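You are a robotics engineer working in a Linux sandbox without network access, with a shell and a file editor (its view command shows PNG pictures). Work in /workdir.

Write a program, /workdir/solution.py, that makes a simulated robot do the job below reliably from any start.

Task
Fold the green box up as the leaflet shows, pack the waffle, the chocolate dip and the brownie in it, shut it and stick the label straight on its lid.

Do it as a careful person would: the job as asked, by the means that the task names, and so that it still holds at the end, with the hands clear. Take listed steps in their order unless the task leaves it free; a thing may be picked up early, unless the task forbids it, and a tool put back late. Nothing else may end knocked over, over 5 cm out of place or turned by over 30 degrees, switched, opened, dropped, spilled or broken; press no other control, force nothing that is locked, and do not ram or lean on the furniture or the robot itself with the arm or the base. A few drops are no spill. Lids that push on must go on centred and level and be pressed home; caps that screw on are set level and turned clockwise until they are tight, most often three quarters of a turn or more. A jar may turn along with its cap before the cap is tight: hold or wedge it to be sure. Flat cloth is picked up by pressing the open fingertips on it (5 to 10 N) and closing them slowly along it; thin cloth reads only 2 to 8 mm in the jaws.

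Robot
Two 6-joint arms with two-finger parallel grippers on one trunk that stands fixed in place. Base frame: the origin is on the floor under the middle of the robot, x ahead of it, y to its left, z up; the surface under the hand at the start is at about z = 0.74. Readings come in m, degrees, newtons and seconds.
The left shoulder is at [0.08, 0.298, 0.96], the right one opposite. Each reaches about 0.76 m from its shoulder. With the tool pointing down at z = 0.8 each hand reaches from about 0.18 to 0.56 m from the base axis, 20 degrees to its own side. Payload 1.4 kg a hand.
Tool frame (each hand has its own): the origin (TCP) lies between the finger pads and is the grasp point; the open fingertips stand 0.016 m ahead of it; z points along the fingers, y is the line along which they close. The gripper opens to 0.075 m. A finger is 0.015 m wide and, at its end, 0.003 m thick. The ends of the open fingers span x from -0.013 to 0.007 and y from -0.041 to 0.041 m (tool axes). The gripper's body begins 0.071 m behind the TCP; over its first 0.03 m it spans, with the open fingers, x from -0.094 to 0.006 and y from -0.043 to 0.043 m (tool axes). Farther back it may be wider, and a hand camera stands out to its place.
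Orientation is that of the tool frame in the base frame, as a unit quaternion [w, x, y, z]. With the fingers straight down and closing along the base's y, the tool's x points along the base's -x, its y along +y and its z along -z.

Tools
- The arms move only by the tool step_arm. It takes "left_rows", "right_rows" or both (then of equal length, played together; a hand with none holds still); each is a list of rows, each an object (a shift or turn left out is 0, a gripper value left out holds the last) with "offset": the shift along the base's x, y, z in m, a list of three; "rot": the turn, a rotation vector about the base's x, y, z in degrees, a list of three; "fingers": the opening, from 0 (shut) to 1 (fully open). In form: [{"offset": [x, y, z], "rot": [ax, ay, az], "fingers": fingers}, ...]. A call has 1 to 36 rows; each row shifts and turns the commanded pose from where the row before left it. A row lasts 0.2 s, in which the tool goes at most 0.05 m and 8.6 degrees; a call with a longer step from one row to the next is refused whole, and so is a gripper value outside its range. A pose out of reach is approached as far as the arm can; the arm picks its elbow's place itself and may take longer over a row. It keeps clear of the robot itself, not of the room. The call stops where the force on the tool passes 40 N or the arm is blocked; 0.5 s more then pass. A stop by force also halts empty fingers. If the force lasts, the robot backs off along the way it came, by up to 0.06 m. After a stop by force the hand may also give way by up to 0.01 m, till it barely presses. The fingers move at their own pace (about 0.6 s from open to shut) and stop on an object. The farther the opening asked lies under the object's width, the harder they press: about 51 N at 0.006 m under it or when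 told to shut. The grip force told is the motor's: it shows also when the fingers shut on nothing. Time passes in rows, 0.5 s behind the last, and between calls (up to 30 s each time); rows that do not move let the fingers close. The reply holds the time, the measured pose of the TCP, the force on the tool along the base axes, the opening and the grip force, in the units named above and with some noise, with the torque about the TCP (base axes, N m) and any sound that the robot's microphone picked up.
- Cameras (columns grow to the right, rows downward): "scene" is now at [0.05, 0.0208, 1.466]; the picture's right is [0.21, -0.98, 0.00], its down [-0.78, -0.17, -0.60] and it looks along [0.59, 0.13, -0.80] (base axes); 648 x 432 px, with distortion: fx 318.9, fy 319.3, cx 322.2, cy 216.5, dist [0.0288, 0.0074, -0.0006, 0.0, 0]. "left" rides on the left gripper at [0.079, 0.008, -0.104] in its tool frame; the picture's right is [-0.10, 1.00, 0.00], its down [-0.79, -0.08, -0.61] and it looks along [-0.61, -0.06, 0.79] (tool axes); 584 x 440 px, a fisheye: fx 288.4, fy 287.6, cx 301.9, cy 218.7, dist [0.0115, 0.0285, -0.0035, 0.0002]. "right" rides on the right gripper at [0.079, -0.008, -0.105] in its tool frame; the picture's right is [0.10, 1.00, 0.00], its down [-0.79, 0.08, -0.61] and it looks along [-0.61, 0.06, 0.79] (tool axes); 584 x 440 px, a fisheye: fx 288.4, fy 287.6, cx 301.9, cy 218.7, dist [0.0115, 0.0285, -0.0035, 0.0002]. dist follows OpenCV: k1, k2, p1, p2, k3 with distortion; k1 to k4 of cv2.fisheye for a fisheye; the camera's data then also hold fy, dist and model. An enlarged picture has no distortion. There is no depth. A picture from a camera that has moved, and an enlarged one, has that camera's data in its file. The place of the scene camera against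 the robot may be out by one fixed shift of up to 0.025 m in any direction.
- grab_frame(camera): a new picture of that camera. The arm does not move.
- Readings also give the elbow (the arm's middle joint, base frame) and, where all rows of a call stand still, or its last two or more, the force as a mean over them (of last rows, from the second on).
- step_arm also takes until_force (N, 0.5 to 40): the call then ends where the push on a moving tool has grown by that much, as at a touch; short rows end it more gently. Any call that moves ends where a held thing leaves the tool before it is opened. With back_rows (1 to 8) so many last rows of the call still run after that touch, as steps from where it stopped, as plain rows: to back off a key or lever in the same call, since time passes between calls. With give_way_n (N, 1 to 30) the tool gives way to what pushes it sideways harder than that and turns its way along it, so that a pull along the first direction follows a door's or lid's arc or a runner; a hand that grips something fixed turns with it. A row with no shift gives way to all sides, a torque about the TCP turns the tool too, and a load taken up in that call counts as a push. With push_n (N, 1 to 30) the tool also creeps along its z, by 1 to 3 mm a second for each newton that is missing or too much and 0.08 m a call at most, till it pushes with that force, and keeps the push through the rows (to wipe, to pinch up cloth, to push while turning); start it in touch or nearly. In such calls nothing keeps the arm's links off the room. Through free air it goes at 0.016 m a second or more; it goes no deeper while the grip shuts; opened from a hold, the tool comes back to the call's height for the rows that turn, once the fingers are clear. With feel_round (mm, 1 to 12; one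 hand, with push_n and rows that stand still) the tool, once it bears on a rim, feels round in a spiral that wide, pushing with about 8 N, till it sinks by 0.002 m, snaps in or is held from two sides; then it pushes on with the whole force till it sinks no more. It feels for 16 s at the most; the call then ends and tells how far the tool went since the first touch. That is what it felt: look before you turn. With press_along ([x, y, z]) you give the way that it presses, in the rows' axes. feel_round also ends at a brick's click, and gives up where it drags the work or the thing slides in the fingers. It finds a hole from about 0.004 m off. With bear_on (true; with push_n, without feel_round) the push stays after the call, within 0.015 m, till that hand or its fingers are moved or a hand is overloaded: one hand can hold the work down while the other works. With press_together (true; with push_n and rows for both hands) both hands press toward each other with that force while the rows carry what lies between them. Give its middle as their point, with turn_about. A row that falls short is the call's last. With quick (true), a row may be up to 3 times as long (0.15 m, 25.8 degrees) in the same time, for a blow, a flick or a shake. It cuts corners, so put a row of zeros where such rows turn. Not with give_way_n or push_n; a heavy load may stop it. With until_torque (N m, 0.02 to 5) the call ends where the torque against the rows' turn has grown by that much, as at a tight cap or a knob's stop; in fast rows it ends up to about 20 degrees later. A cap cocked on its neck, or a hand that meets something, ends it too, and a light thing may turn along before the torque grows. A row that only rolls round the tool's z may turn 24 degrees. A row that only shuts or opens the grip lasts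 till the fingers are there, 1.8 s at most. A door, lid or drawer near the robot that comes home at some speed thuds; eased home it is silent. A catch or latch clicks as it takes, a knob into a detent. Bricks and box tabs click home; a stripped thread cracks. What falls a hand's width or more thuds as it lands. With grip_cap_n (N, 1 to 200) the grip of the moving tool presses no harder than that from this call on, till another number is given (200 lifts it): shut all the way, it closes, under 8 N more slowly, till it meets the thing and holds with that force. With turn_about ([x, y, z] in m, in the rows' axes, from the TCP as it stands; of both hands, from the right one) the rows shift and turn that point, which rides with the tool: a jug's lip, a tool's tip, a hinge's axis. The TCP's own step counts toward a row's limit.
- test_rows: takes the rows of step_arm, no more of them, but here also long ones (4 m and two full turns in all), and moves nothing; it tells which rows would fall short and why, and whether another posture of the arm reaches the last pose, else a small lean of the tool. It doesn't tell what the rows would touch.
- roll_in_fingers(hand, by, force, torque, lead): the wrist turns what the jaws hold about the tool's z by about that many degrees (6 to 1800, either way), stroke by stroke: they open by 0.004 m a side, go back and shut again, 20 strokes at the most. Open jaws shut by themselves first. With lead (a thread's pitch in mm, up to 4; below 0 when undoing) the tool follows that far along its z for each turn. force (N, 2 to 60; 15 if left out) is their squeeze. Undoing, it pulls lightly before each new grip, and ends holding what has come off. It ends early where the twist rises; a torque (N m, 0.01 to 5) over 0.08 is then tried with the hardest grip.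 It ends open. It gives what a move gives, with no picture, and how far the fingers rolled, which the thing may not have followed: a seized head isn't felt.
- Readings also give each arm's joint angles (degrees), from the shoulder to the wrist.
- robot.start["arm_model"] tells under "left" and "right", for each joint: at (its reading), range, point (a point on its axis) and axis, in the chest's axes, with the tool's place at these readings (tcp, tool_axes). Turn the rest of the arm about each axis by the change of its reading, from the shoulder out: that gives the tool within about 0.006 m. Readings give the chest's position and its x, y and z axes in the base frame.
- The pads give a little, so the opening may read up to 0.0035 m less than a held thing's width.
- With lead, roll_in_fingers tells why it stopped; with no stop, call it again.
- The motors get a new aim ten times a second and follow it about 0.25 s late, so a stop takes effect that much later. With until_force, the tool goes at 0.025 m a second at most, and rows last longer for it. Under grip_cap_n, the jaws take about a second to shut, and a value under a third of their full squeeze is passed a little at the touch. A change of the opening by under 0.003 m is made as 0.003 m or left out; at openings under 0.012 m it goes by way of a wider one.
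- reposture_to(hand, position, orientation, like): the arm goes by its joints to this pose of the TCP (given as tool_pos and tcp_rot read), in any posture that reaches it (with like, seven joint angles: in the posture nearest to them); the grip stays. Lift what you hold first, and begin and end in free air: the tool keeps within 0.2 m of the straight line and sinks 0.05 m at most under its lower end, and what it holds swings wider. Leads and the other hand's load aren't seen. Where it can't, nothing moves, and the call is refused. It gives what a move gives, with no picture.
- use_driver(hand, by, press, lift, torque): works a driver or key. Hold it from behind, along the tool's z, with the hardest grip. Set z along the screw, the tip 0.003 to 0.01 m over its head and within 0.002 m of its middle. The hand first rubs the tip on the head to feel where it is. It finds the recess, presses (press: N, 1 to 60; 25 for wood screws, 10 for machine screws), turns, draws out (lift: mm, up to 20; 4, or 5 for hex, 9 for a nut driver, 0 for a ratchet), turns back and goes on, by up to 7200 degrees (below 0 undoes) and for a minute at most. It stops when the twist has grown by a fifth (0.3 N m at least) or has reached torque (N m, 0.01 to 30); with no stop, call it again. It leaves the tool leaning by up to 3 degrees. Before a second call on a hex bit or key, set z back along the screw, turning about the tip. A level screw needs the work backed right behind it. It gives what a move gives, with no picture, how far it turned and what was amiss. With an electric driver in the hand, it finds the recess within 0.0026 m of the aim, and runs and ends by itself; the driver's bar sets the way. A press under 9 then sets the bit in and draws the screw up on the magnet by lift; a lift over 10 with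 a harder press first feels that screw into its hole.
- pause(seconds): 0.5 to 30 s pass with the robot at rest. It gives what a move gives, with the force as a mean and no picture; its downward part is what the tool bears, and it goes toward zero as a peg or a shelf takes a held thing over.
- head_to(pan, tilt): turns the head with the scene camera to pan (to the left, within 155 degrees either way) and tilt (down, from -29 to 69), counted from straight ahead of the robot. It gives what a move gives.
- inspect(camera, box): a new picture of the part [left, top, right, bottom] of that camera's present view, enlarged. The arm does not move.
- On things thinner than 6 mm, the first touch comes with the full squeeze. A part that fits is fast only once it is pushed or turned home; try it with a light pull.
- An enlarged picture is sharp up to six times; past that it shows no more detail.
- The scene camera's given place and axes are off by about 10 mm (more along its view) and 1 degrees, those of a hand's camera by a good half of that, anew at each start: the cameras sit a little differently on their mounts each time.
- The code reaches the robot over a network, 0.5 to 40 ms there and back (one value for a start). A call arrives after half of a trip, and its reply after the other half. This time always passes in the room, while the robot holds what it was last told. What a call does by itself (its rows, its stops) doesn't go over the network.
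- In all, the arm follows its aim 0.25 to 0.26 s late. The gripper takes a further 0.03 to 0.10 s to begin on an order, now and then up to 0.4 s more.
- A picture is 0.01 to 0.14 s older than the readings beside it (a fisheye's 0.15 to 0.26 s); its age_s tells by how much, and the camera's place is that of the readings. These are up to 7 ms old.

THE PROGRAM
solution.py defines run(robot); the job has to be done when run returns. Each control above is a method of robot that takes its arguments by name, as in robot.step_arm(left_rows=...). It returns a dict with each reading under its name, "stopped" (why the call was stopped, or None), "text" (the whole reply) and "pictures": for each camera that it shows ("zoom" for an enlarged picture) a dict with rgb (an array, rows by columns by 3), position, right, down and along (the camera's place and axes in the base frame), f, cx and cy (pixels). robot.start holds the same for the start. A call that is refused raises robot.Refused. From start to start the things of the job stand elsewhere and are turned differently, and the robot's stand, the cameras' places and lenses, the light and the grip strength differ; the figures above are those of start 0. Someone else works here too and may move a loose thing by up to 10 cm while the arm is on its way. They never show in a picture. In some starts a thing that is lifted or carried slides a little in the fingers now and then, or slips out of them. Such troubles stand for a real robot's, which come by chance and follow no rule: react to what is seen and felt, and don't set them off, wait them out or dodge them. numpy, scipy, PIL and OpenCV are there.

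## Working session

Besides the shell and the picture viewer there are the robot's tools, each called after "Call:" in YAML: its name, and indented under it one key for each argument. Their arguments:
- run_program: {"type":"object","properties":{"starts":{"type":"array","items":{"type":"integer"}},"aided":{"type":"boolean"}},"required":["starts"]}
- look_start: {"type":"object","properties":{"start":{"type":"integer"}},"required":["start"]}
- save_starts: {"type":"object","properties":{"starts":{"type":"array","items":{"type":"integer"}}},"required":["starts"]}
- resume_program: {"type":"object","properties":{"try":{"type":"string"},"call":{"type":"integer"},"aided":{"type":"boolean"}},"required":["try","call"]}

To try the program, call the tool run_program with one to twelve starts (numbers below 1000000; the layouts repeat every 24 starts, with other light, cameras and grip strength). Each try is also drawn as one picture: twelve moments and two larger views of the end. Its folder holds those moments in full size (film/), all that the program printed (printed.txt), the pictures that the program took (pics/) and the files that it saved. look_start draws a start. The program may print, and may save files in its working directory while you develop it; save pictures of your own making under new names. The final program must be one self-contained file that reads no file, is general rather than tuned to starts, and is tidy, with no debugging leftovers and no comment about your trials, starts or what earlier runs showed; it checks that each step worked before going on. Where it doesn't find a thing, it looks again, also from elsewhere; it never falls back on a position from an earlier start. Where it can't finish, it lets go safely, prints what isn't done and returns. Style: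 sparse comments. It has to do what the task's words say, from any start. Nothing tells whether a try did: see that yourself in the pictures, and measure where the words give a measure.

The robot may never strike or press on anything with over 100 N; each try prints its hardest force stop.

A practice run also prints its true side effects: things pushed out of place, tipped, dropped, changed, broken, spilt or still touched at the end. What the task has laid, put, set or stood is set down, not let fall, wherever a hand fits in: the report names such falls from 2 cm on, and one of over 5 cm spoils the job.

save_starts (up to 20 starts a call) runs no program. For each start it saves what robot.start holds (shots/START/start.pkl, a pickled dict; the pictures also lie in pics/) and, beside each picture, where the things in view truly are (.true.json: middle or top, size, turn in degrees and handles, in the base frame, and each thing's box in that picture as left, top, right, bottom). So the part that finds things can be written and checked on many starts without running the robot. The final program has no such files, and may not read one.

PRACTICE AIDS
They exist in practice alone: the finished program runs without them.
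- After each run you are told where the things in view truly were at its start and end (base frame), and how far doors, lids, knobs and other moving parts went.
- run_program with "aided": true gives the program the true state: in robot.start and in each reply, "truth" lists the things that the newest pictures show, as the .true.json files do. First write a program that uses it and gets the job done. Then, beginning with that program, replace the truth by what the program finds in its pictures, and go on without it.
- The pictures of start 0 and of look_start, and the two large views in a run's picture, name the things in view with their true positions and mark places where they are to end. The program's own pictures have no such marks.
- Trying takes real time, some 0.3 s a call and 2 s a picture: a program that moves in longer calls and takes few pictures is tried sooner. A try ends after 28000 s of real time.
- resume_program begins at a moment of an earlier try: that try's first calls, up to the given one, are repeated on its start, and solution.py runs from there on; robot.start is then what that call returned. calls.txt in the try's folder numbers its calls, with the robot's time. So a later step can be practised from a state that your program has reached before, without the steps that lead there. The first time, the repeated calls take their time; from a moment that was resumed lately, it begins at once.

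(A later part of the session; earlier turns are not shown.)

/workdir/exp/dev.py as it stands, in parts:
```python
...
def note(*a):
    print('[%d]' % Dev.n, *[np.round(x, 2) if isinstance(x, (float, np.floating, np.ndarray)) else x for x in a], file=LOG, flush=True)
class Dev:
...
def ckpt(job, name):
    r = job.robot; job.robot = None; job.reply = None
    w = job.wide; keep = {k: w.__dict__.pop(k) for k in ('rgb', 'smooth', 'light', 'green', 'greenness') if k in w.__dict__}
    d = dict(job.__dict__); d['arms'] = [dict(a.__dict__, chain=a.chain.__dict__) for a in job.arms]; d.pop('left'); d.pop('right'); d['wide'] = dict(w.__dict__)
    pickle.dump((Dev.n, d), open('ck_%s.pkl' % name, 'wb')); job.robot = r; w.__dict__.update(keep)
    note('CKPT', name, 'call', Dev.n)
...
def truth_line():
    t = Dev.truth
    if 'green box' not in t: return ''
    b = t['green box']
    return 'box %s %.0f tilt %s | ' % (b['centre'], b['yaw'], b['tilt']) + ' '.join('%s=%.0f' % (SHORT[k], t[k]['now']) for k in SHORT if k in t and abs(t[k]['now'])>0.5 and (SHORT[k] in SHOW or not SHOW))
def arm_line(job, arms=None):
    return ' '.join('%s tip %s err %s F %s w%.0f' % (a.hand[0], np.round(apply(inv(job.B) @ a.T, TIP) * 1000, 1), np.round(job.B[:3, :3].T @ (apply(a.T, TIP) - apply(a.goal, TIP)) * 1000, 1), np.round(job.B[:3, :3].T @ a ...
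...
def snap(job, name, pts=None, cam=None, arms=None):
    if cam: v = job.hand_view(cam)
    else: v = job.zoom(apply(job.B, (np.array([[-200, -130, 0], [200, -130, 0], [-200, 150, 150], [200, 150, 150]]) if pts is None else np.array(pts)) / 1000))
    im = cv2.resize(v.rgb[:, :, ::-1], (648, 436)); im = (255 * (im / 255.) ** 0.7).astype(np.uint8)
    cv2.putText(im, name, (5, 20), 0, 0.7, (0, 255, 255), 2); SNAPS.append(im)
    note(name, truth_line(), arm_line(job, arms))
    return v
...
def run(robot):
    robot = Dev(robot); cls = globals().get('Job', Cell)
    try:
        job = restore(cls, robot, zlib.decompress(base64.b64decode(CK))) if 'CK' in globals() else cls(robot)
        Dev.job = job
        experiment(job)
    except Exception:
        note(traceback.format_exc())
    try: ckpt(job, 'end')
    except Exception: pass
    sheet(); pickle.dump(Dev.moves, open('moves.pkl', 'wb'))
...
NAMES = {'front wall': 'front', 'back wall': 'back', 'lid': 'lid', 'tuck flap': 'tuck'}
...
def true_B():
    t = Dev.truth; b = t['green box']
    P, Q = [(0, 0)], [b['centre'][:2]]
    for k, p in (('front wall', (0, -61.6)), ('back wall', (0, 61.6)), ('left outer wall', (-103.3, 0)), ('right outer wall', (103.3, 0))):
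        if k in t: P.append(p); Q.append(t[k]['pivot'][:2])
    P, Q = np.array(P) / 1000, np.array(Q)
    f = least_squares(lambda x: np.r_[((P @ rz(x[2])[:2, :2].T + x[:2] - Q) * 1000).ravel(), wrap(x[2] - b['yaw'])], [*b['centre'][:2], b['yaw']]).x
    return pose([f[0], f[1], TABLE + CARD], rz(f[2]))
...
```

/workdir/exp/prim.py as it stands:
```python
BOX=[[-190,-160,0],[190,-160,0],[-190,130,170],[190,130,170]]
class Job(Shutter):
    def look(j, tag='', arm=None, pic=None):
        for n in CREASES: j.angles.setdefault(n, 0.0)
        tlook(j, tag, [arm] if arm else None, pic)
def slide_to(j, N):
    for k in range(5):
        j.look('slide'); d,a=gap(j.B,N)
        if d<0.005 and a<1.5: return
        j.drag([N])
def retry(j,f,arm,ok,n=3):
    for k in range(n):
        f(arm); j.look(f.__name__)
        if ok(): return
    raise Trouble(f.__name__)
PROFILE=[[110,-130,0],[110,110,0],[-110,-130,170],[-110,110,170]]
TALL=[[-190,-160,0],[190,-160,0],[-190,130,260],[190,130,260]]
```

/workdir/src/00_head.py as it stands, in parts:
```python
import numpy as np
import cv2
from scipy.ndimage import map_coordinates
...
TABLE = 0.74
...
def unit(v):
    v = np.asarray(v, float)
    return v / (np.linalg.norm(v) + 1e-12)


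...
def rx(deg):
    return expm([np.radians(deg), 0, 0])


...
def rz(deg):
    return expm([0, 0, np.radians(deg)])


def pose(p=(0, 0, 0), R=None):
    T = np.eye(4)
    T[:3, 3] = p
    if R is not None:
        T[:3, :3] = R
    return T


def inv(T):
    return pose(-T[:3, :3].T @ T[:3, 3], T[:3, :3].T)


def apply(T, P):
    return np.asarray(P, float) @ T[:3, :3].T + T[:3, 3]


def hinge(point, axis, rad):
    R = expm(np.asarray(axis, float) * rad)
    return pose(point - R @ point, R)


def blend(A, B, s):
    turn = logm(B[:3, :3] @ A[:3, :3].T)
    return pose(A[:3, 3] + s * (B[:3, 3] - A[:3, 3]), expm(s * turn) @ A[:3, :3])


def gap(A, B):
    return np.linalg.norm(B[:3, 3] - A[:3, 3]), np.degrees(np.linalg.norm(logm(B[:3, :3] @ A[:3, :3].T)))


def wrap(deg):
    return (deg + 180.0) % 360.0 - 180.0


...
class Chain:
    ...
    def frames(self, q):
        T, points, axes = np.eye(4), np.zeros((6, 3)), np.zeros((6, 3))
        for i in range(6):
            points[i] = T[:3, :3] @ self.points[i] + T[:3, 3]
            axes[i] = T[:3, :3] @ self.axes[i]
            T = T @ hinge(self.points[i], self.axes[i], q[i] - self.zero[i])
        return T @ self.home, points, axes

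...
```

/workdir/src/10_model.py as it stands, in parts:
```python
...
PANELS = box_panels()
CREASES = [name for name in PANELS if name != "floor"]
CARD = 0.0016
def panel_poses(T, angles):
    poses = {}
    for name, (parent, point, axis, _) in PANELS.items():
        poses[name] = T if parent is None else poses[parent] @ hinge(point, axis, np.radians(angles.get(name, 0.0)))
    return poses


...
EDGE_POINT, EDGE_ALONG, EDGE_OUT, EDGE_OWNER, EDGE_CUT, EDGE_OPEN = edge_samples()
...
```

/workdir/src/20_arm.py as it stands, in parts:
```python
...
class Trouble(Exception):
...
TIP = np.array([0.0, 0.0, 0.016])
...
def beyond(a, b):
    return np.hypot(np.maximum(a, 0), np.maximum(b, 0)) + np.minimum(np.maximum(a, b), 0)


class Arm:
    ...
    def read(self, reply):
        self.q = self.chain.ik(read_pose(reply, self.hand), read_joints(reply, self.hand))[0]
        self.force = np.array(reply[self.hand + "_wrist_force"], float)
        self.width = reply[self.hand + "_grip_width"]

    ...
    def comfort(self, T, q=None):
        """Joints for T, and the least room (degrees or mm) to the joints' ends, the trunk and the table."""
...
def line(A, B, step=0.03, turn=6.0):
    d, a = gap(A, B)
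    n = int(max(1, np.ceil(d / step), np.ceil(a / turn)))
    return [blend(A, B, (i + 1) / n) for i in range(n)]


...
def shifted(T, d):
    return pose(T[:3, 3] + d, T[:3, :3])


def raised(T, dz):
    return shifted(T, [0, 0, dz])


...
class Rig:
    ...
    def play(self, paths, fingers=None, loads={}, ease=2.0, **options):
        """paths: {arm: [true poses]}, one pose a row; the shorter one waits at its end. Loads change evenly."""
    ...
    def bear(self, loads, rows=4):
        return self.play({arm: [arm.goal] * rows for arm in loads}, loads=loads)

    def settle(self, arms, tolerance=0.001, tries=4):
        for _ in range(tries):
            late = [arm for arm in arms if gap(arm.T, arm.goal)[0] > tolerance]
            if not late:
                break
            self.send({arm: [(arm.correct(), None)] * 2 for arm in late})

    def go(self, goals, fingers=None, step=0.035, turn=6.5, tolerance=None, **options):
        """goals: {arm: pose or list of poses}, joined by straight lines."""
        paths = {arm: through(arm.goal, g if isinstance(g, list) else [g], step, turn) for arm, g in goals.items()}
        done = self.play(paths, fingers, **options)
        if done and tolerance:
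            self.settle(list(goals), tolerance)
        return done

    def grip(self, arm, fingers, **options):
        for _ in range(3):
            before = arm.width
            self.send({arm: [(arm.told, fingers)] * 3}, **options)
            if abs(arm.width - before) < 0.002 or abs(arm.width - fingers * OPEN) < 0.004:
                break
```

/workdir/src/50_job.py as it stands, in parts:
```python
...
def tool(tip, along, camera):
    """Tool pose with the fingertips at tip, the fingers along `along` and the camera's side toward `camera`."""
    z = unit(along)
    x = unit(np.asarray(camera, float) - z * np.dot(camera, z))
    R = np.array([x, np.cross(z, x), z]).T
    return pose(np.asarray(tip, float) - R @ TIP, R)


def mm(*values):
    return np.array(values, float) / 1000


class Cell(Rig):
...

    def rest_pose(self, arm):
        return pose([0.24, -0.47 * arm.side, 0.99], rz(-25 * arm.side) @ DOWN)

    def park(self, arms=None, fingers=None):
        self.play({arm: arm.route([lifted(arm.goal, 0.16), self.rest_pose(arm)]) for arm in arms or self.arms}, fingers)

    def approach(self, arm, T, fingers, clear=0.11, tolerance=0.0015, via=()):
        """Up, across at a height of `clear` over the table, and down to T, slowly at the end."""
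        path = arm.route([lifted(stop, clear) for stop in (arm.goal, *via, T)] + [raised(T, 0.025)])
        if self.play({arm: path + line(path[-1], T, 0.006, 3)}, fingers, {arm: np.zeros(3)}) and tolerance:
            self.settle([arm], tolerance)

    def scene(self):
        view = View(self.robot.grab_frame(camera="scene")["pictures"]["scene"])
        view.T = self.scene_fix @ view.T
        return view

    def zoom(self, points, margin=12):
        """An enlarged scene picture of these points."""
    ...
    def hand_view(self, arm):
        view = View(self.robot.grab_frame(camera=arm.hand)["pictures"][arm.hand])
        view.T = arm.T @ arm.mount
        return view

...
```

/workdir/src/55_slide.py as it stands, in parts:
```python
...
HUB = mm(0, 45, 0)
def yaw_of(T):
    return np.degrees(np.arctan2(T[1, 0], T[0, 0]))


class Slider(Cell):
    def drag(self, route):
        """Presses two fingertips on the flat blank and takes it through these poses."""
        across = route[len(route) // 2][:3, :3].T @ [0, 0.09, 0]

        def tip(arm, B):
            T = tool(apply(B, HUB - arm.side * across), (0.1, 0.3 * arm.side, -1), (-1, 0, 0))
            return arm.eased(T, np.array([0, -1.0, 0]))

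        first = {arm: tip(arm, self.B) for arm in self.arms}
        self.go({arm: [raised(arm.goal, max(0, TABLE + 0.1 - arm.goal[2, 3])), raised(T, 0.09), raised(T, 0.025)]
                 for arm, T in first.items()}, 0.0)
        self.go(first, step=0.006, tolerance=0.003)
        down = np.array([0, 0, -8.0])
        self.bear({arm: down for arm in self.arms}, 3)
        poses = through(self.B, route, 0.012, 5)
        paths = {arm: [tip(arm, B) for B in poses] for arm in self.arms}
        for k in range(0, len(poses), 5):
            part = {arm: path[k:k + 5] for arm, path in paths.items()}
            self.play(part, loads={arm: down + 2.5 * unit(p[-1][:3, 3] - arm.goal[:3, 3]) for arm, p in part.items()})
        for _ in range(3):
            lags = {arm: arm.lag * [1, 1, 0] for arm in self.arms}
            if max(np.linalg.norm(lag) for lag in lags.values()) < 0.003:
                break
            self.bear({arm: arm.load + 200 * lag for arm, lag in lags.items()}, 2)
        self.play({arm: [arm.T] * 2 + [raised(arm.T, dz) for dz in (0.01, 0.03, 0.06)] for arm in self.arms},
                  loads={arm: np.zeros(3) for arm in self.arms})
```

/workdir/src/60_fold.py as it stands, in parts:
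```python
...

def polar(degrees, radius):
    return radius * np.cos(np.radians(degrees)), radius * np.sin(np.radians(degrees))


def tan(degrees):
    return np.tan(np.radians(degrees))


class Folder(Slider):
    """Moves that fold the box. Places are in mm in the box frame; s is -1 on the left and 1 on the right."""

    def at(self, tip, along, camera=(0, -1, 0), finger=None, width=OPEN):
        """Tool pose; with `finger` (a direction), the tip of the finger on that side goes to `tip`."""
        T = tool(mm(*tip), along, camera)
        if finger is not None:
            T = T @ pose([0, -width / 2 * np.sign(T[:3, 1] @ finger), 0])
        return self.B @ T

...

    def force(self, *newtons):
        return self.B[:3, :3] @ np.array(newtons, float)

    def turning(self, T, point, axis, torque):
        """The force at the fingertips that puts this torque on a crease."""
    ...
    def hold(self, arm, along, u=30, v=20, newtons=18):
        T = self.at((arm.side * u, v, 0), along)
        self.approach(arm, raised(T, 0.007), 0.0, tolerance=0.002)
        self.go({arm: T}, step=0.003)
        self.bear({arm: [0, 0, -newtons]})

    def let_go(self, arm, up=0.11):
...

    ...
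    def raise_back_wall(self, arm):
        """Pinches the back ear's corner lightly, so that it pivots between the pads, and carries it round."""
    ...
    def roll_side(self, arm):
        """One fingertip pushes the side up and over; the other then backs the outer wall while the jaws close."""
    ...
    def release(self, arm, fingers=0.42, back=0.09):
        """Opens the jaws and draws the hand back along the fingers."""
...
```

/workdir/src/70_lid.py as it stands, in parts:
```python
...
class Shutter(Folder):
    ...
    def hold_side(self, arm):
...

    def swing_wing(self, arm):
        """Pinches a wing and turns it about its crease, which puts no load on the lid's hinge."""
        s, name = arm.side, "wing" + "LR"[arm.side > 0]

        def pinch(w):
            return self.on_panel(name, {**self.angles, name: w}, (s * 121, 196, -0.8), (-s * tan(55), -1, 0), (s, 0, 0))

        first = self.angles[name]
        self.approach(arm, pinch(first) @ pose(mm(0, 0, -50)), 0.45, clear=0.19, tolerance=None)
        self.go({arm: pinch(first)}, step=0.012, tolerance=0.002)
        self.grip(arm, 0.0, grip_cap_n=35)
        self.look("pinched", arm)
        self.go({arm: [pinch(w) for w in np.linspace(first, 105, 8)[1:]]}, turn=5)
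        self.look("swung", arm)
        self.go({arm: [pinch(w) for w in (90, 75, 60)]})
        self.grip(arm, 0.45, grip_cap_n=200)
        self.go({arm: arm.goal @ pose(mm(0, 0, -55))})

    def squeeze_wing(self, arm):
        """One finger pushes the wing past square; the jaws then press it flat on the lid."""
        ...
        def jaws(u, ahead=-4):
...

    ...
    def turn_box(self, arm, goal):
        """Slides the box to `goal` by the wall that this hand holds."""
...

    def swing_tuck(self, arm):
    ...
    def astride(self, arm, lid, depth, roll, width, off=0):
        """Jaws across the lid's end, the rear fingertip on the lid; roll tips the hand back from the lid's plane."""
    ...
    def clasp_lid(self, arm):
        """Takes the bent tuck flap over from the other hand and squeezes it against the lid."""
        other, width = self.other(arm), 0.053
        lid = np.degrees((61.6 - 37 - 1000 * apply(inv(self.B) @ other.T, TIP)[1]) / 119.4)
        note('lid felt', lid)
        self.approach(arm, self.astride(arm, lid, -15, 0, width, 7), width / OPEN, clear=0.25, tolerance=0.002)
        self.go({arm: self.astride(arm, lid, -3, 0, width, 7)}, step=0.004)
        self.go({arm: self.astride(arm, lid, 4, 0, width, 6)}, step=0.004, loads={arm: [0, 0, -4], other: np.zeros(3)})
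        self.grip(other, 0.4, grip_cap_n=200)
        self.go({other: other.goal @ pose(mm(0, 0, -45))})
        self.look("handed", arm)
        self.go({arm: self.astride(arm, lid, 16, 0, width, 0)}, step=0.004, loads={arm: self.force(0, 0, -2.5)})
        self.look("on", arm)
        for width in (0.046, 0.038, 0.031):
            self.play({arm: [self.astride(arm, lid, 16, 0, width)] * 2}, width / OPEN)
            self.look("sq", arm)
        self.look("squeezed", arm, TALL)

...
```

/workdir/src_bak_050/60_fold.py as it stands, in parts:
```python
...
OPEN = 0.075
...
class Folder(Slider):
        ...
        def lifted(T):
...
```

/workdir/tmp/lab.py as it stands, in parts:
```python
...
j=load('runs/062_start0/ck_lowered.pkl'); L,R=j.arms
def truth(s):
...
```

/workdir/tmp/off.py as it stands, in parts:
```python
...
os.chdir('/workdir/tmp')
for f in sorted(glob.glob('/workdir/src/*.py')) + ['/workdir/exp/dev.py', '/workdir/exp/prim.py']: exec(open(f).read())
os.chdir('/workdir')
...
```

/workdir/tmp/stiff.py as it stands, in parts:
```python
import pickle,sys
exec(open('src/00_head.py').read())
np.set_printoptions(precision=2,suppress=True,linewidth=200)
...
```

```bash
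cd /workdir && sed -i 's/self\.look(/self.trace(/' src/60_fold.py src/70_lid.py && cat > src/56_food.py <<'E'
# ---------------------------------------------------------------- food
# A thing's frame lies on the table under its middle, with x along its length.

FOOD = {"waffle": mm(120, 56, 18), "chocolate dip": mm(52, 52, 17), "brownie": mm(65, 45, 16)}
FEEDER = mm(120, 118, 75)
GENTLE = 4.0


def grid(xs, ys):
    return np.array([(x, y, 0) for x in xs for y in ys], float)


def patch(size, step=0.012):
    return grid(*(np.linspace(-a / 2, a / 2, int(a / step) + 2) for a in size[:2]))


def distance(F, size, P):
    """How far these points lie outside a thing's footprint."""
    Q = np.abs(apply(inv(F), P)[..., :2]) - size[:2] / 2
    return beyond(Q[..., 0], Q[..., 1])


def grasp(turn, lean, along=0):
    """The hand in a thing's frame: jaws across its width at turn 0, leaning toward the camera's side."""
    low = 3 + 7 * abs(np.sin(np.radians(lean)))
    return pose(R=rz(turn)) @ tool(mm(along + (9 - low) * tan(lean), 0, low), (tan(lean), 0, -1), (-1, 0, 0))


def span(name, G):
    return FOOD[name][int(abs(G[1, 1]) > 0.7)]


class Packer(Slider):
    def can_take(self, name, F, G):
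        """Whether the left hand can go to this grasp with its open fingers clear of the other food."""
        fingers = apply(F @ G, grid((-0.02, 0, 0.008), (-0.043, -0.035, 0.035, 0.043)) + TIP)
        return (all(distance(P, FOOD[other], fingers).min() > 0.003 for other, P in self.food.items() if other != name)
                and self.left.comfort(F @ G)[1] > 2)

    def packing(self, name, F):
        """The grasp for this food, and the hand's pose that sets it down in the box; None if there is none."""
        if name == "waffle":
            tilted = pose(mm(-22, 26, 0)) @ hinge(mm(0, -28, 0), (1, 0, 0), np.radians(14))
            choices = [(grasp(turn, lean), tilted @ grasp(final, lean)) for lean in (0, 8, 16, 24) for turn in (0, 180) for final in (0, 180)]
        elif name == "brownie":
            choices = [(grasp(turn, lean), pose(mm(-32, -25, 0), rz(90)) @ grasp(0, lean)) for lean in (14, 10, 18) for turn in (90, 270)]
        else:
            tilted = pose(mm(44, -25, 0)) @ hinge(mm(-22, 0, 0), (0, -1, 0), np.radians(6)) @ pose(R=rz(90))
            ahead = np.degrees(np.arctan2(F[1, 3] - 0.3, F[0, 3] - 0.06)) - yaw_of(F)
            choices = [(grasp(ahead + turn, lean), tilted @ grasp(0, lean)) for lean in (14, 18) for turn in (0, 30, -30, 60, -60, 90)]
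        return next(((G, T) for G, T in choices if self.can_take(name, F, G) and self.left.comfort(self.packing_place @ T)[1] > 2), None)

    def grasps(self, name):
        """Any grasps that serve to move this food on the table, the best first."""
        turns = range(0, 360, 20) if name == "chocolate dip" else (0, 180, 90, 270) if name == "brownie" else (0, 180)
        leans = (0, 14, -14, 28, -28, 38, -38, 46)
        for along in (0, -20, 20, -40, 40) if name == "waffle" else (0,):
            yield from (G for lean in leans for turn in turns for G in [grasp(turn, lean, along)] if self.can_take(name, self.food[name], G))

    def free_places(self, name, taken):
        """Places on the table for this food that are clear of the points `taken`, the nearest first."""
        now, size = self.food[name], FOOD[name]
        others = [apply(F, patch(FOOD[other] + 0.02)) for other, F in self.food.items() if other != name]
        taken = np.concatenate([taken] + others)
        places = [pose([x, y, TABLE], rz(yaw_of(now) + turn)) for turn in range(-90, 91, 30)
                  for x in np.arange(self.table_front + 0.04, 0.6, 0.02) for y in np.arange(0.15, self.table_left - 0.03, 0.02)]
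        for F in sorted(places, key=lambda F: gap(F, now) @ np.array([1, 0.001]) + 0.5 * abs(F[0, 3] - 0.42)):
            x, y, _ = apply(F, patch(size, 1)).T
            if x.min() > self.table_front + 0.015 and y.max() < self.table_left - 0.025 and distance(F, size, taken).min() > 0.012:
                yield F

    def take_up(self, name, G):
        """Looks again from just above, then grips gently; False if the food isn't in the jaws."""
        arm = self.left
        self.approach(arm, raised(self.food[name] @ G, 0.04), 1.0, tolerance=None)
        before = self.food[name]
        if not self.look_closely(name) or gap(before, self.food[name])[0] > 0.015 or not self.can_take(name, self.food[name], G):
            return False
        T = self.food[name] @ G
        self.go({arm: raised(T, 0.026)}, tolerance=0.002)
        self.go({arm: T}, step=0.005, tolerance=0.0015)
        self.grip(arm, 0.0, grip_cap_n=GENTLE)
        self.trace("gripped " + name, arm)
        if abs(arm.width - span(name, G) + 0.002) < 0.008:
            return self.go({arm: raised(arm.goal, 0.03)}, step=0.01)
        self.grip(arm, 1.0)
        return False

    def set_down(self, T, clear, opening):
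        """Carries the food to the hand's pose T and lets go; False if it left the jaws on the way."""
        arm, width = self.left, self.left.width
        path = arm.route([lifted(arm.goal, clear), lifted(T, clear)])
        held = self.play({arm: path}) and arm.width > width - 0.008
        if held:
            self.settle([arm], 0.002)
            held = self.go({arm: raised(T, 0.022)}, step=0.012, tolerance=0.002) and self.go({arm: T}, step=0.004, tolerance=0.0015)
        self.trace("set down", arm)
        self.grip(arm, min(1.0, (width + opening) / OPEN))
        return held

    def move_aside(self, name, taken):
        """Moves food to a free place from which it can be packed."""
        grasps = list(islice(self.grasps(name), 6))
        for F in self.free_places(name, taken) if grasps else ():
            G = next((G for G in grasps if self.can_take(name, F, G)), None)
            if G is not None and self.packing(name, F):
                if self.take_up(name, G) and self.set_down(F @ G, 0.04, 0.02):
                    self.food[name] = F
                self.go({self.left: raised(self.left.goal, 0.05)}, step=0.012)
                return
        raise Trouble("the %s can't be brought to a free place" % name)

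    def pack(self, name):
        arm = self.left
        G, T = self.packing(name, self.food[name])
        if not self.take_up(name, G):
            return
        T = self.B @ T
        if self.set_down(T, 0.095, 0.008):
            if name == "waffle":
                self.play({arm: [shifted(T, self.force(0, -0.002, 0.004))] * 2})
                self.grip(arm, (FOOD[name][1] - 0.006) / OPEN)
                self.trace("pushed", arm)
                self.grip(arm, (FOOD[name][1] + 0.004) / OPEN)
        self.go({arm: [shifted(arm.goal, -d * T[:3, 2]) for d in (0.025, 0.1)]}, step=0.012)
E
cat > src/57_layout.py <<'E'
# ---------------------------------------------------------------- making room

BLANK = np.r_[EDGE_POINT[EDGE_OPEN][::2], grid(np.arange(-0.2, 0.21, 0.04), (-0.03, 0.01, 0.04)),
              grid(np.arange(-0.12, 0.13, 0.04), np.arange(-0.1, 0.23, 0.04))]


def elbow_room(side, wide):
    """Where the fingers work beside the flat blank, in the box frame."""
    return np.r_[grid(side * np.arange(0.24, 0.245 + wide + 0.005, 0.005), np.arange(-0.015, 0.08, 0.015)),
                 grid(side * np.arange(0.15, 0.165 + wide, 0.01), np.arange(-0.15, 0.17, 0.02))]


class Arranger(Packer):
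    def choose_place(self):
        """Where the box is folded: lid away from the robot, and far enough from the feeder."""
        x = max(0.415, self.table_front + 0.07)
        for y in np.arange(0.05, 0.22, 0.005):
            self.place = pose([x, y, TABLE + CARD], rz(-90))
            if (distance(self.feeder, FEEDER, apply(self.place, elbow_room(1, 0.048))).min() > 0
                    and distance(self.feeder, FEEDER, apply(self.place, BLANK)).min() > 0.02):
                break
        self.packing_place = self.place

    def slide_route(self):
        """Poses that take the blank to its place: to a spot with room, round, and on."""
        start, goal = (np.r_[apply(T, HUB)[:2], yaw_of(T)] for T in (self.B, self.place))
        turn = wrap(goal[2] - start[2])
        now = apply(self.B, BLANK)
        room = min(0.02, distance(self.feeder, FEEDER, now).min() - 0.002)
        farthest = max(now[:, 0].max(), apply(self.place, BLANK)[:, 0].max()) + 0.012
        best = np.inf, None
        for by in (turn, turn - 360 * np.sign(turn))[:1 + (abs(turn) > 100)]:
            end = np.r_[goal[:2], start[2] + by]
            routes = [[start, end]] + [[start, (x, y, start[2] + early * by), (x, y, end[2]), end] for early in (0, 0.3)
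                                       for x in goal[0] + np.array([-0.03, 0, 0.03]) for y in np.arange(-0.04, 0.22, 0.025)]
            for route in routes:
                stops = [pose([x, y, TABLE + CARD], rz(yaw)) @ pose(-HUB) for a, b in zip(route, route[1:])
                         for x, y, yaw in np.linspace(a, b, int(np.linalg.norm(np.subtract(b, a) * [50, 50, 0.15])) + 2)[1:]]
                swept = np.array([apply(T, BLANK) for T in stops])
                cost = (len(stops) + 4000 * max(0, room - distance(self.feeder, FEEDER, swept).min())
                        + 3000 * max(0, swept[..., 0].max() - farthest) + 100 * swept[..., 1].max())
                if cost < best[0]:
                    best = cost, stops
        return best[1]

    def needed(self, route):
        return np.concatenate([apply(T, BLANK) for T in route] + [apply(self.place, elbow_room(-1, 0.022))])

    def arrange(self):
        """Clears the food out of the blank's way and slides the blank to its place."""
        for _ in range(30):
            route = self.slide_route()
            taken = self.needed(route)
            blocking = [name for name, F in self.food.items() if distance(F, FOOD[name], taken).min() < 0.005]
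            d, a = gap(self.B, self.place)
            if blocking:
                taken = np.r_[taken, apply(self.B, BLANK)]
                self.move_aside(max(blocking, key=lambda name: self.food[name][1, 3]), taken)
                self.park([self.left])
                self.survey()
            elif d > 0.008 or a > 2.5:
                turned = np.cumsum([gap(A, B)[1] for A, B in zip([self.B] + route, route)])
                self.drag([T for T, by in zip(route, turned) if by <= turned[-1] / np.ceil(turned[-1] / 62) + 3])
                self.look_flat()
            else:
                return
        raise Trouble("the flat box can't be brought to a place for folding")
E
python3 - <<'E'
import re
s=open('src/60_fold.py').read()
h='''def polar(degrees, radius):
    return radius * np.cos(np.radians(degrees)), radius * np.sin(np.radians(degrees))


def tan(degrees):
    return np.tan(np.radians(degrees))


'''
assert h in s
s=s.replace('\n'+h,'').replace('class Folder(Slider)','class Folder(Arranger)')
f='''    def force(self, *newtons):
        return self.B[:3, :3] @ np.array(newtons, float)

'''
s=s.replace(f,''); open('src/60_fold.py','w').write(s)
t=open('src/00_head.py').read()
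t=t.replace('def wrap(deg):',h+'def wrap(deg):').replace('import numpy as np\n','from itertools import islice\n\nimport numpy as np\n'); open('src/00_head.py','w').write(t)
t=open('src/50_job.py').read()
t=t.replace('    def rest_pose(',f+'    def rest_pose(',1); open('src/50_job.py','w').write(t)
E
cat > tmp/plan.py <<'E'
exec(open('/workdir/tmp/lab.py').read().split("if __name__")[0])
EDGE=[.22,.21,.29,.2,.29,.29,.2,.29,.27,.3,.21,.27,.32,.36,.25,.26,.25,.28,.27,.3,.27,.37,.26,.29]
for s in (map(int,sys.argv[1:]) if sys.argv[1:] else range(24)):
    t=truth(s); P=lambda k,z=TABLE: pose([*t[k]['centre'][:2],z],rz(t[k]['yaw']))
    j.B=P('green box',TABLE+CARD); j.food={k:P(k) for k in FOOD if k in t}; j.feeder=P('label')@pose(mm(0,38,0)); j.table_front=EDGE[s]; j.table_left=0.58
    t0=time.time(); j.choose_place(); route=j.slide_route(); taken=np.r_[j.needed(route),apply(j.B,BLANK)]
    o='%d place %.3f %.3f n%d feeder %.0f far %.3f left %.2f |'%(s,*j.place[:2,3],len(route),1000*distance(j.feeder,FEEDER,np.concatenate([apply(T,BLANK) for T in route])).min(),taken[:,0].max(),taken[:,1].max())
    for name in sorted(j.food,key=lambda n:-j.food[n][1,3]):
        F=j.food[name]; b=distance(F,FOOD[name],taken).min()<0.005; ok=j.packing(name,F) is not None
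        o+=' %s%s%s'%(name[0],'B' if b else '','' if ok else 'X')
        if b or not ok:
            gs=list(islice(j.grasps(name),6)); found=None
            for N in j.free_places(name,taken) if gs else ():
                if any(j.can_take(name,N,G) for G in gs) and j.packing(name,N): found=N; break
            o+='[nograsp]' if not gs else '[noplace]' if found is None else '>%.2f,%.2f'%tuple(found[:2,3])
            if found is not None: j.food[name]=found
    print(o,'%.0fs'%(time.time()-t0))
E
python3 tmp/plan.py
```

```text
0 place 0.415 0.085 n3 feeder 58 far 0.750 left 0.35 | c wB>0.46,0.41 b 0s
1 place 0.415 0.050 n9 feeder 42 far 0.729 left 0.32 | bX>0.29,0.51 w cB>0.33,0.33 1s
2 place 0.415 0.050 n6 feeder 79 far 0.726 left 0.32 | b cB>0.41,0.37 wX[nograsp] 3s
3 place 0.415 0.050 n6 feeder 77 far 0.726 left 0.32 | cB>0.36,0.35 b wBX[nograsp] 2s
4 place 0.415 0.050 n8 feeder 122 far 0.754 left 0.32 | cB>0.41,0.37 w bB>0.51,0.37 1s
5 place 0.415 0.050 n1 feeder 54 far 0.734 left 0.32 | b c wB>0.51,0.37 0s
6 place 0.415 0.150 n17 feeder 38 far 0.733 left 0.42 | b wB>0.52,0.49 c 0s
7 place 0.415 0.050 n4 feeder 44 far 0.740 left 0.36 | c b wX[nograsp] 2s
8 place 0.415 0.050 n5 feeder 99 far 0.726 left 0.32 | c bB>0.43,0.37 wB>0.59,0.31 2s
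9 place 0.415 0.050 n4 feeder 152 far 0.726 left 0.32 | c bB>0.40,0.37 wBX>0.58,0.31 1s
10 place 0.415 0.050 n12 feeder 89 far 0.734 left 0.32 | w b cX>0.27,0.27 1s
11 place 0.415 0.050 n5 feeder 72 far 0.757 left 0.32 | w cB>0.41,0.37 b 0s
12 place 0.415 0.050 n9 feeder 35 far 0.733 left 0.32 | wB>0.42,0.39 bB>0.54,0.27 cB>0.44,0.47 1s
13 place 0.430 0.060 n24 feeder 34 far 0.749 left 0.33 | w cB>0.42,0.39 0s
14 place 0.415 0.050 n19 feeder 87 far 0.740 left 0.32 | b c wB>0.59,0.33 1s
15 place 0.415 0.050 n8 feeder 68 far 0.768 left 0.32 | b cB>0.42,0.37 wX[nograsp] 2s
16 place 0.415 0.075 n13 feeder 32 far 0.734 left 0.34 | c w b 0s
17 place 0.415 0.050 n9 feeder 97 far 0.760 left 0.32 | c wB>0.58,0.33 bB>0.40,0.37 1s
18 place 0.415 0.050 n5 feeder 93 far 0.728 left 0.32 | c bB>0.39,0.37 wX>0.59,0.31 3s
19 place 0.415 0.050 n9 feeder 97 far 0.760 left 0.32 | b cB>0.48,0.37 w 1s
20 place 0.415 0.050 n1 feeder 103 far 0.728 left 0.32 | c bB>0.39,0.37 w 1s
21 place 0.440 0.050 n5 feeder 118 far 0.752 left 0.32 | b cX>0.59,0.41 wB>0.45,0.43 3s
22 place 0.415 0.050 n11 feeder 41 far 0.739 left 0.32 | c bB>0.32,0.33 wB>0.58,0.29 1s
23 place 0.415 0.070 n27 feeder 0 far 0.734 left 0.34 | c bB>0.43,0.39 wX[nograsp] 3s
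```

```bash
cd /workdir && python3 - <<'E'
s=open('src/56_food.py').read()
a=s.index('    def move_aside('); b=s.index('    def pack(self')
s=s[:a]+'''    def move_aside(self, name, taken):
        """Moves food to a free place, if possible one from which it can be packed."""
        grasps = list(islice(self.grasps(name), 6))
        if not grasps:
            return self.pull_in(name, taken)
        places = ((F, G) for F in self.free_places(name, taken) for G in grasps if self.can_take(name, F, G))
        first = next(places, None)
        if first is None:
            raise Trouble("there is no free place for the %s" % name)
        F, G = next((found for found in chain([first], islice(places, 400)) if self.packing(name, found[0])), first)
        if self.take_up(name, G) and self.set_down(F @ G, 0.04, 0.02):
            self.food[name] = F
        self.go({self.left: raised(self.left.goal, 0.05)}, step=0.012)

    def pull_in(self, name, taken):
        """Draws food that is too far off for a grasp toward the robot, with a fingertip lightly on its top."""
        arm, size = self.left, FOOD[name]
        shoulder = np.r_[arm.chain.points[0, :2], TABLE + size[2]]

        def touch():
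            spots = apply(self.food[name], patch(np.maximum(size - [0.045, 0.036, 0], 0.002), 1) + [0, 0, size[2]])
            spot = min(spots, key=lambda p: np.linalg.norm(p - shoulder))
            out = unit(spot - shoulder)
            poses = [tool(spot, out * tan(lean) - [0, 0, 1], -out) @ pose(mm(-6, 0, 0)) for lean in range(20, 55, 2)]
            return next((T for T in poses if arm.comfort(T)[1] > 2), poses[-1]), spot

        T, spot = touch()
        way = np.array([0.5, max(spot[1], self.B[1, 3] + 0.27), spot[2]]) - spot
        lane = np.concatenate([apply(shifted(self.food[name], k * way), patch(size + 0.03)) for k in np.linspace(0, 1.2, 9)])
        for other, F in self.food.items():
            if other != name and distance(F, FOOD[other], lane).min() < 0 and next(self.grasps(other), None) is not None:
                return self.move_aside(other, np.r_[taken, lane])
        self.approach(arm, raised(T, 0.03), 0.0, clear=0.06, tolerance=None)
        if self.look_closely(name):
            T, _ = touch()
            self.go({arm: raised(T, 0.008)}, step=0.008, tolerance=0.002)
            self.go({arm: T}, step=0.003, loads={arm: [0, 0, -2]})
            self.trace("touch", arm)
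            self.go({arm: shifted(T, 0.1 * way)}, step=0.006, loads={arm: 1.5 * unit(way) - [0, 0, 2]})
            self.go({arm: shifted(T, way)}, step=0.01)
            self.trace("pulled", arm)
        self.go({arm: raised(arm.T, 0.05)}, step=0.012, loads={arm: np.zeros(3)})

'''+s[b:]
open('src/56_food.py','w').write(s)
t=open('src/00_head.py').read().replace('import islice','import chain, islice'); open('src/00_head.py','w').write(t)

s=open('src/55_slide.py').read()
s=s.replace('''    def drag(self, route):
        """Presses two fingertips on the flat blank and takes it through these poses."""
        across = route[len(route) // 2][:3, :3].T @ [0, 0.09, 0]
''','''    def drag(self, route, hub=HUB, apart=0.09):
        """Presses two fingertips on the box, either side of `hub`, and takes it through these poses."""
        across = blend(self.B, route[-1], 0.5)[:3, :3].T @ [0, apart, 0]
''').replace('apply(B, HUB - arm.side','apply(B, hub - arm.side')
s=s.replace('''        self.go({arm: [raised(arm.goal, max(0, TABLE + 0.1 - arm.goal[2, 3])), raised(T, 0.09), raised(T, 0.025)]
                 for arm, T in first.items()}, 0.0)''','''        self.play({arm: arm.route([lifted(arm.goal, hub[2] + 0.05), raised(T, 0.06), raised(T, 0.025)])
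                   for arm, T in first.items()}, 0.0, grip_cap_n=200)''')
open('src/55_slide.py','w').write(s)

s=open('src/70_lid.py').read()
a=s.index('        self.go({arm: self.astride(arm, lid, 16, 0, width, 0)}')
s=s[:a]+'''        self.go({arm: self.astride(arm, lid, 15, 0, width)}, step=0.004, loads={arm: [0, 0, -2]})
        for width in (0.045, 0.036):
            self.play({arm: [self.astride(arm, lid, 15, 0, width)] * 2}, width / OPEN)
        self.trace("clasped", arm)

    def lower_lid(self, arm):
        """Swings the clasped lid down, then rolls the hand over the rear fingertip so that the flap opens inside the box."""
        width = 0.036
        for lid, newtons in ((15, 3.5), (30, 4), (45, 2.5), (66, 2)):
            self.go({arm: self.astride(arm, lid, 15, 0, width)}, turn=4, loads={arm: [0, 0, -newtons]})
            self.trace("lid %d" % lid, arm)
        for lid, roll, wider, newtons in ((69, 20, 0.04, 3), (72, 42, 0.046, 4), (77, 70, 0.05, 5), (88, 88, 0.04, 7)):
            path = line(arm.goal, self.astride(arm, lid, 20, roll, wider), 0.005, 4)
            self.play({arm: path}, np.linspace(width, wider, len(path) + 1)[1:] / OPEN, {arm: [0, 0, -newtons]})
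            width = wider
            self.trace("roll %d" % lid, arm)
        self.let_go(arm, 0.06)

    def press_lid(self, arm):
        def tip(lid):
            return self.at(self.spot("lid", (arm.side * 30, 228, -1.6), lid=lid, back=90), (-arm.side * 0.3, 0.15, -1))

        first = min(self.angles["lid"], 88)
        self.approach(arm, raised(tip(first), 0.008), 0.0, clear=0.16, tolerance=0.002)
        self.go({arm: [tip(lid) for lid in np.linspace(first, 91, 4)]}, step=0.005, loads={arm: [0, 0, -2]})
        self.bear({arm: [0, 0, -12]})
        self.trace("pressed", arm)
        self.let_go(arm, 0.06)
'''
s=s.replace('''        note('lid felt', lid)\n''','')
open('src/70_lid.py','w').write(s)
E
cat > src/75_label.py <<'E'
# ---------------------------------------------------------------- the label
# The label's frame lies in its middle, with y from the free end toward the feeder.

LABEL = mm(60, 90, 0)
LID_TOP = 0.068
STICK_AT = pose([0.02, 0, LID_TOP])
FINGER_BACKS = np.array([(x, s * (3 + b / 4), 16 - b) for s in (-1, 1) for b in range(0, 88, 6) for x in (7, -1 - 0.9 * b)]
                        + [(x, s * 43, z) for s in (-1, 1) for x in range(-94, 7, 20) for z in (-71, -101)]) / 1000


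def nip(style, v, z):
    """Jaws across the label's faces: tilted about its width by one angle, and turned in that plane by the other."""
    tilt, turn, side = style
    along = rx(-tilt) @ rz(turn) @ [0, 1, 0]
    return tool(mm(turn / 6, v, z), along, side * np.cross(rx(-tilt)[:, 2], along))


def laying_height(style):
    """How near the lid the fingertips can come before another part of the hand meets the box, in mm."""
    P = apply(STICK_AT @ nip(style, -26, 0), FINGER_BACKS)
    over = (np.abs(P[:, 0]) < 0.11) & (np.abs(P[:, 1]) < 0.068)
    return max(20, 1000 * (LID_TOP - P[over, 2].min()) + 4)


class Labeller(Shutter):
    def label_plan(self):
        """A pinch that the right arm can make both at the feeder and on the lid, and where the box stands for it."""
        arm = self.right
        styles = sorted(((tilt, turn, side) for tilt in (35, 42, 50) for turn in range(-60, 61, 15) for side in (1, -1)),
                        key=lambda style: laying_height(style) + 0.3 * style[0])
        styles = [s for s in styles if min(arm.comfort(self.label @ nip(s, *p))[1] for p in ((-33, 2), (-60, 25), (-10, 75))) > 2]
        x, y, z = self.B[:3, 3]
        places = [self.B] + [pose([x + dx, y, z], rz(turn) @ self.B[:3, :3]) for turn, dx in ((0, 0.03), (20, 0.02), (35, 0.02), (50, 0.02))]
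        for B in places:
            for style in styles:
                low = laying_height(style)
                if min(arm.comfort(B @ STICK_AT @ nip(style, *p))[1] for p in ((-12, 70), (-26, low), (-55, low + 6))) > 2:
                    return style, B
        raise Trouble("the label is out of reach")

    def peel_label(self, style):
        arm = self.right
        self.approach(arm, self.label @ nip(style, -33, 2) @ pose(mm(0, 0, -35)), 0.35, clear=0.12, tolerance=0.002)
        before = self.label
        if not self.look_at_label() or gap(before, self.label)[0] > 0.01:
            return False
        self.go({arm: self.label @ nip(style, -33, 2)}, step=0.006, tolerance=0.001)
        self.grip(arm, 0.0, grip_cap_n=20)
        return self.go({arm: [self.label @ nip(style, v, z) for v, z in ((-31, 12), (-26, 25), (-18, 45), (-10, 75))]}, step=0.006)

    def lay_label(self, style):
        """Touches the far end down, unrolls the label toward the front and draws the fingers off its end."""
        arm, low, F = self.right, laying_height(style), self.B @ STICK_AT
        free = 0.078 * np.array(polar(style[0] + 5, 1000))

        def tip(z):
            return F @ nip(style, np.interp(z, [10, free[1] - 10, free[1]], [-33, 38 - free[0], 45 - free[0]]), z)

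        self.approach(arm, tip(free[1] + 12), None, clear=0.12, tolerance=0.001)
        self.trace("over", arm)
        self.go({arm: [tip(z) for z in np.linspace(free[1], low, 6)]}, step=0.004)
        self.trace("laid", arm)
        self.play({arm: [raised(tip(low), 0.003)] * 3}, 0.13, grip_cap_n=200)
        self.go({arm: F @ nip(style, -58, low + 8)}, step=0.004)
        self.trace("off", arm)
        self.go({arm: raised(arm.goal, 0.05)})

    def rub_label(self):
        arm = self.right
        for u, v in ((0, 30), (0, 0), (-15, -33), (15, -33)):
            T = self.label @ tool(mm(u, v, 0), (-0.3, 0.15, -1), (0, -1, 0))
            self.approach(arm, raised(T, 0.004), 0.0, clear=LID_TOP + 0.03, tolerance=None)
            self.go({arm: T}, step=0.004, loads={arm: [0, 0, -3]})
            self.bear({arm: [0, 0, -7]}, 3)
            self.let_go(arm, 0.025)
E
cat > src/80_main.py <<'E'
# ---------------------------------------------------------------- the whole job

class Job(Labeller):
    def until(self, step, arm, crease, low, high=360, tries=3):
        """Repeats a step till this crease is seen between these angles."""
        for _ in range(tries):
            if low < self.angles[crease] < high:
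                return
            step(arm)
            self.look(crease)
        if not low < self.angles[crease] < high:
            raise Trouble("the box's %s panel stays at %.0f degrees" % (crease, self.angles[crease]))

    def fold_left(self):
        L, R = self.arms
        self.park([L])
        self.hold(R, (-0.55, 0, -1))
        self.look()
        self.until(self.crease_back_ear, L, "bearL", 83)
        self.until(self.lift_front_ear, L, "fearL", 9)
        self.until(self.lift_front_wall, L, "front", 15, tries=2)
        self.until(self.flatten_front_ear, L, "fearL", -90, 12)
        self.mark("wall20")
        self.until(self.overbend_front_wall, L, "front", 78)
        self.until(self.crease_front_ear, L, "fearL", 84)
        self.until(self.lift_side, L, "outerL", 25)
        self.let_go(R)
        self.park([R])

    def fold_right(self):
        L, R = self.arms
        self.hold(L, (0.3, 0.65, -1), 23, 17)
        self.look()
        self.until(self.crease_back_ear, R, "bearR", 83)
        self.until(self.crease_front_ear, R, "fearR", 84)
        self.until(self.lift_side, R, "outerR", 25)
        self.until(self.right_front_wall, R, "front", 84)

    def lock_sides(self):
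        L, R = self.arms
        self.raise_back_wall(R)
        self.go({L: L.goal @ pose([0, 0, -0.12])})
        self.look("back")
        if self.angles["back"] < 80:
            raise Trouble("the back wall is not up")
        self.mark("free")
        self.roll_side(L)
        if self.clicks < 2:
            raise Trouble("the left side is not locked")
        self.release(R, 0.25, 0.07)
        self.look()
        self.mark("left")
        self.roll_side(R)
        if self.clicks < 2:
            raise Trouble("the right side is not locked")
        self.release(R)
        self.release(L)
        self.park()
        self.look()

    def pack_food(self):
        self.packing_place = self.B
        for name in FOOD:
            for _ in range(7):
                self.survey()
                if name not in self.food:
                    break
                if self.packing(name, self.food[name]):
                    self.pack(name)
                else:
                    self.move_aside(name, apply(self.B, patch(mm(330, 200))))
                self.park([self.left])
            else:
                raise Trouble("the %s is not in the box" % name)

    def fold_wing(self, arm):
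        if self.angles["wing" + "LR"[arm.side > 0]] < 40:
            self.swing_wing(arm)
            self.look("wing" + "LR"[arm.side > 0])
        self.squeeze_wing(arm)

    def fold_wings(self):
        L, R = self.arms
        self.hold_side(L)
        self.turn_box(L, pose([max(0.425, self.place[0, 3]), 0.02, TABLE + CARD], rz(-90)))
        self.bear({L: [0, 0, -16]})
        self.look()
        self.until(self.fold_wing, R, "wingR", 84)
        self.park([R])
        self.release(L)
        self.park([L])
        self.look()
        self.hold_side(R)
        self.look()
        self.until(self.fold_wing, L, "wingL", 84)

    def shut_lid(self):
        L, R = self.arms
        self.swing_tuck(L)
        self.release(R)
        self.clasp_lid(R)
        self.park([L])
        self.lower_lid(R)
        self.park([R])
        self.look("lid")
        self.until(self.press_lid, R, "lid", 88, tries=2)

    def stick_label(self):
        self.park()
        self.survey()
        style, B = self.label_plan()
        if B is not self.B:
            self.drag([B], mm(0, 0, 68), 0.06)
            self.park()
            self.look()
        if not self.peel_label(style):
            raise Trouble("the label was not picked up")
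        self.lay_label(style)
        self.park()
        self.survey()
        self.rub_label()
        self.park()
        self.look()

    def work(self):
        for step in (self.calibrate, self.survey, self.choose_place, self.arrange, self.fold_left, self.fold_right,
                     self.lock_sides, self.pack_food, self.fold_wings, self.shut_lid, self.stick_label):
            step()
            self.mark(step.__name__)
E
cat > exp/aid.py <<'E'
EDGE=[.22,.21,.29,.2,.29,.29,.2,.29,.27,.3,.21,.27,.32,.36,.25,.26,.25,.28,.27,.3,.27,.37,.26,.29]
LAY=[(.43,.09),(.41,.06),(.40,-.06),(.32,0),(.47,-.07),(.42,.04),(.46,.21),(.42,.12),(.39,-.04),(.40,-.03),(.47,.07),(.45,-.02),(.42,-.10),(.55,.03),(.50,-.05),(.46,-.04),(.48,.03),(.48,-.02),(.40,.07),(.46,-.08),(.41,.04),(.44,-.03),(.46,-.01),(.54,-.01)]
STEPS='calibrate survey choose_place arrange fold_left fold_right lock_sides pack_food fold_wings shut_lid stick_label'.split()
TALL=[[-200,-160,0],[200,-160,0],[-190,130,260],[190,130,260]]
def things_line():
    return ' '.join('%s%s,%.0f,t%s'%(k[0],np.round(np.array(t['centre'])*1000).astype(int).tolist(),t['yaw'],t['tilt']) for k,t in Dev.truth.items() if k in ('waffle','brownie','chocolate dip','label'))
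def record(j,view,tag):
    Dev.k=getattr(Dev,'k',0)+1
    d=dict(tag=tag,rgb=cv2.imencode('.png',view.rgb)[1],view={k:getattr(view,k) for k in ('T','f','c','model','dist','size')},B=j.B,angles=dict(j.angles),truth=Dev.truth,toff=j.toff,arms=[(a.T,a.width,a.chain.frames(a.q)[1]) for a in j.arms],before=getattr(j,'before',None))
    pickle.dump(d,open('v%03d_%03d.pkl'%(Dev.n,Dev.k),'wb'))
class Aided(Job):
    def trace(j,tag='',arm=None):
        note(tag,things_line() if tag.split(' ')[0] in 'gripped set pushed touch pulled over laid off'.split() else truth_line(),arm_line(j,[arm]) if arm else '')
    def mark(j,name): ckpt(j,name)
    def sync(j):
        for n in CREASES: j.angles.setdefault(n,0.0)
        j.before=(j.B,dict(j.angles))
        if not hasattr(j,'toff'):
            j.toff=j.B@inv(true_B()); note('toff',j.toff[:3,3]*1000)
            j.table_front=EDGE[int(np.argmin(np.linalg.norm(np.array(LAY)-Dev.truth['green box']['centre'][:2],axis=1)))]; j.table_left=0.58
        if 'green box' in Dev.truth: j.B=j.toff@true_B()
        for k,n in NAMES.items():
            if k in Dev.truth: j.angles[n]=Dev.truth[k]['now']
    def look(j,*creases):
        P=np.concatenate([apply(T,PANELS[n][3]) for n,T in panel_poses(j.B,j.angles).items()]+[apply(j.B,mm(*TALL)*[1,1,0.6])])
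        v=j.zoom(P,8); j.sync(); record(j,v,'look '+' '.join(creases)); note('look',*creases,truth_line()); Dev.last=v
    look_flat=look
    def things(j):
        for k in FOOD:
            if k in Dev.truth:
                t=Dev.truth[k]; F=j.toff@pose([*t['centre'][:2],TABLE],rz(t['yaw'])); F[2,3]=TABLE
                if k in j.food and abs(wrap(yaw_of(F)-yaw_of(j.food[k])))>90: F=F@pose(R=rz(180))
                j.food[k]=F
                if distance(j.B,mm(200,120),F[None,:3,3])[0]<0 and j.angles['outerL']>80: j.food.pop(k)
        if 'label' in Dev.truth: t=Dev.truth['label']; j.label=j.toff@pose(t['centre'],rz(t['yaw']))
        if 'label feeder' in Dev.truth: t=Dev.truth['label feeder']; j.feeder=j.toff@pose([*t['centre'][:2],TABLE],rz(t['yaw']))
    def survey(j):
        if not hasattr(j,'food'): j.food={}
        v=j.scene(); j.sync(); j.things(); record(j,v,'survey'); note('survey',things_line())
    def look_closely(j,name):
        v=j.hand_view(j.left); j.things(); record(j,v,'close '+name); return True
    def look_at_label(j):
        v=j.hand_view(j.right); j.things(); record(j,v,'close label'); return True
def experiment(j):
    try:
        for name in STEPS[STEPS.index(globals().get('FROM','calibrate')):STEPS.index(globals().get('TO','stick_label'))+1]:
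            note('==',name); getattr(j,name)(); ckpt(j,name)
    except Trouble as e: note('TROUBLE',e,traceback.format_exc().splitlines()[-7::2][:3])
    snap(j,'end',TALL,arms=[])
E
sed -i "s/cls = globals().get('Job', Cell)/cls = globals().get('Aided', Job)/" exp/dev.py
sed -i "s#'/workdir/exp/prim.py'#'/workdir/exp/aid.py'#; s/globals().get('Job', Cell)/Aided/" tmp/off.py
./build.sh exp/aid.py
```

```text
built
```

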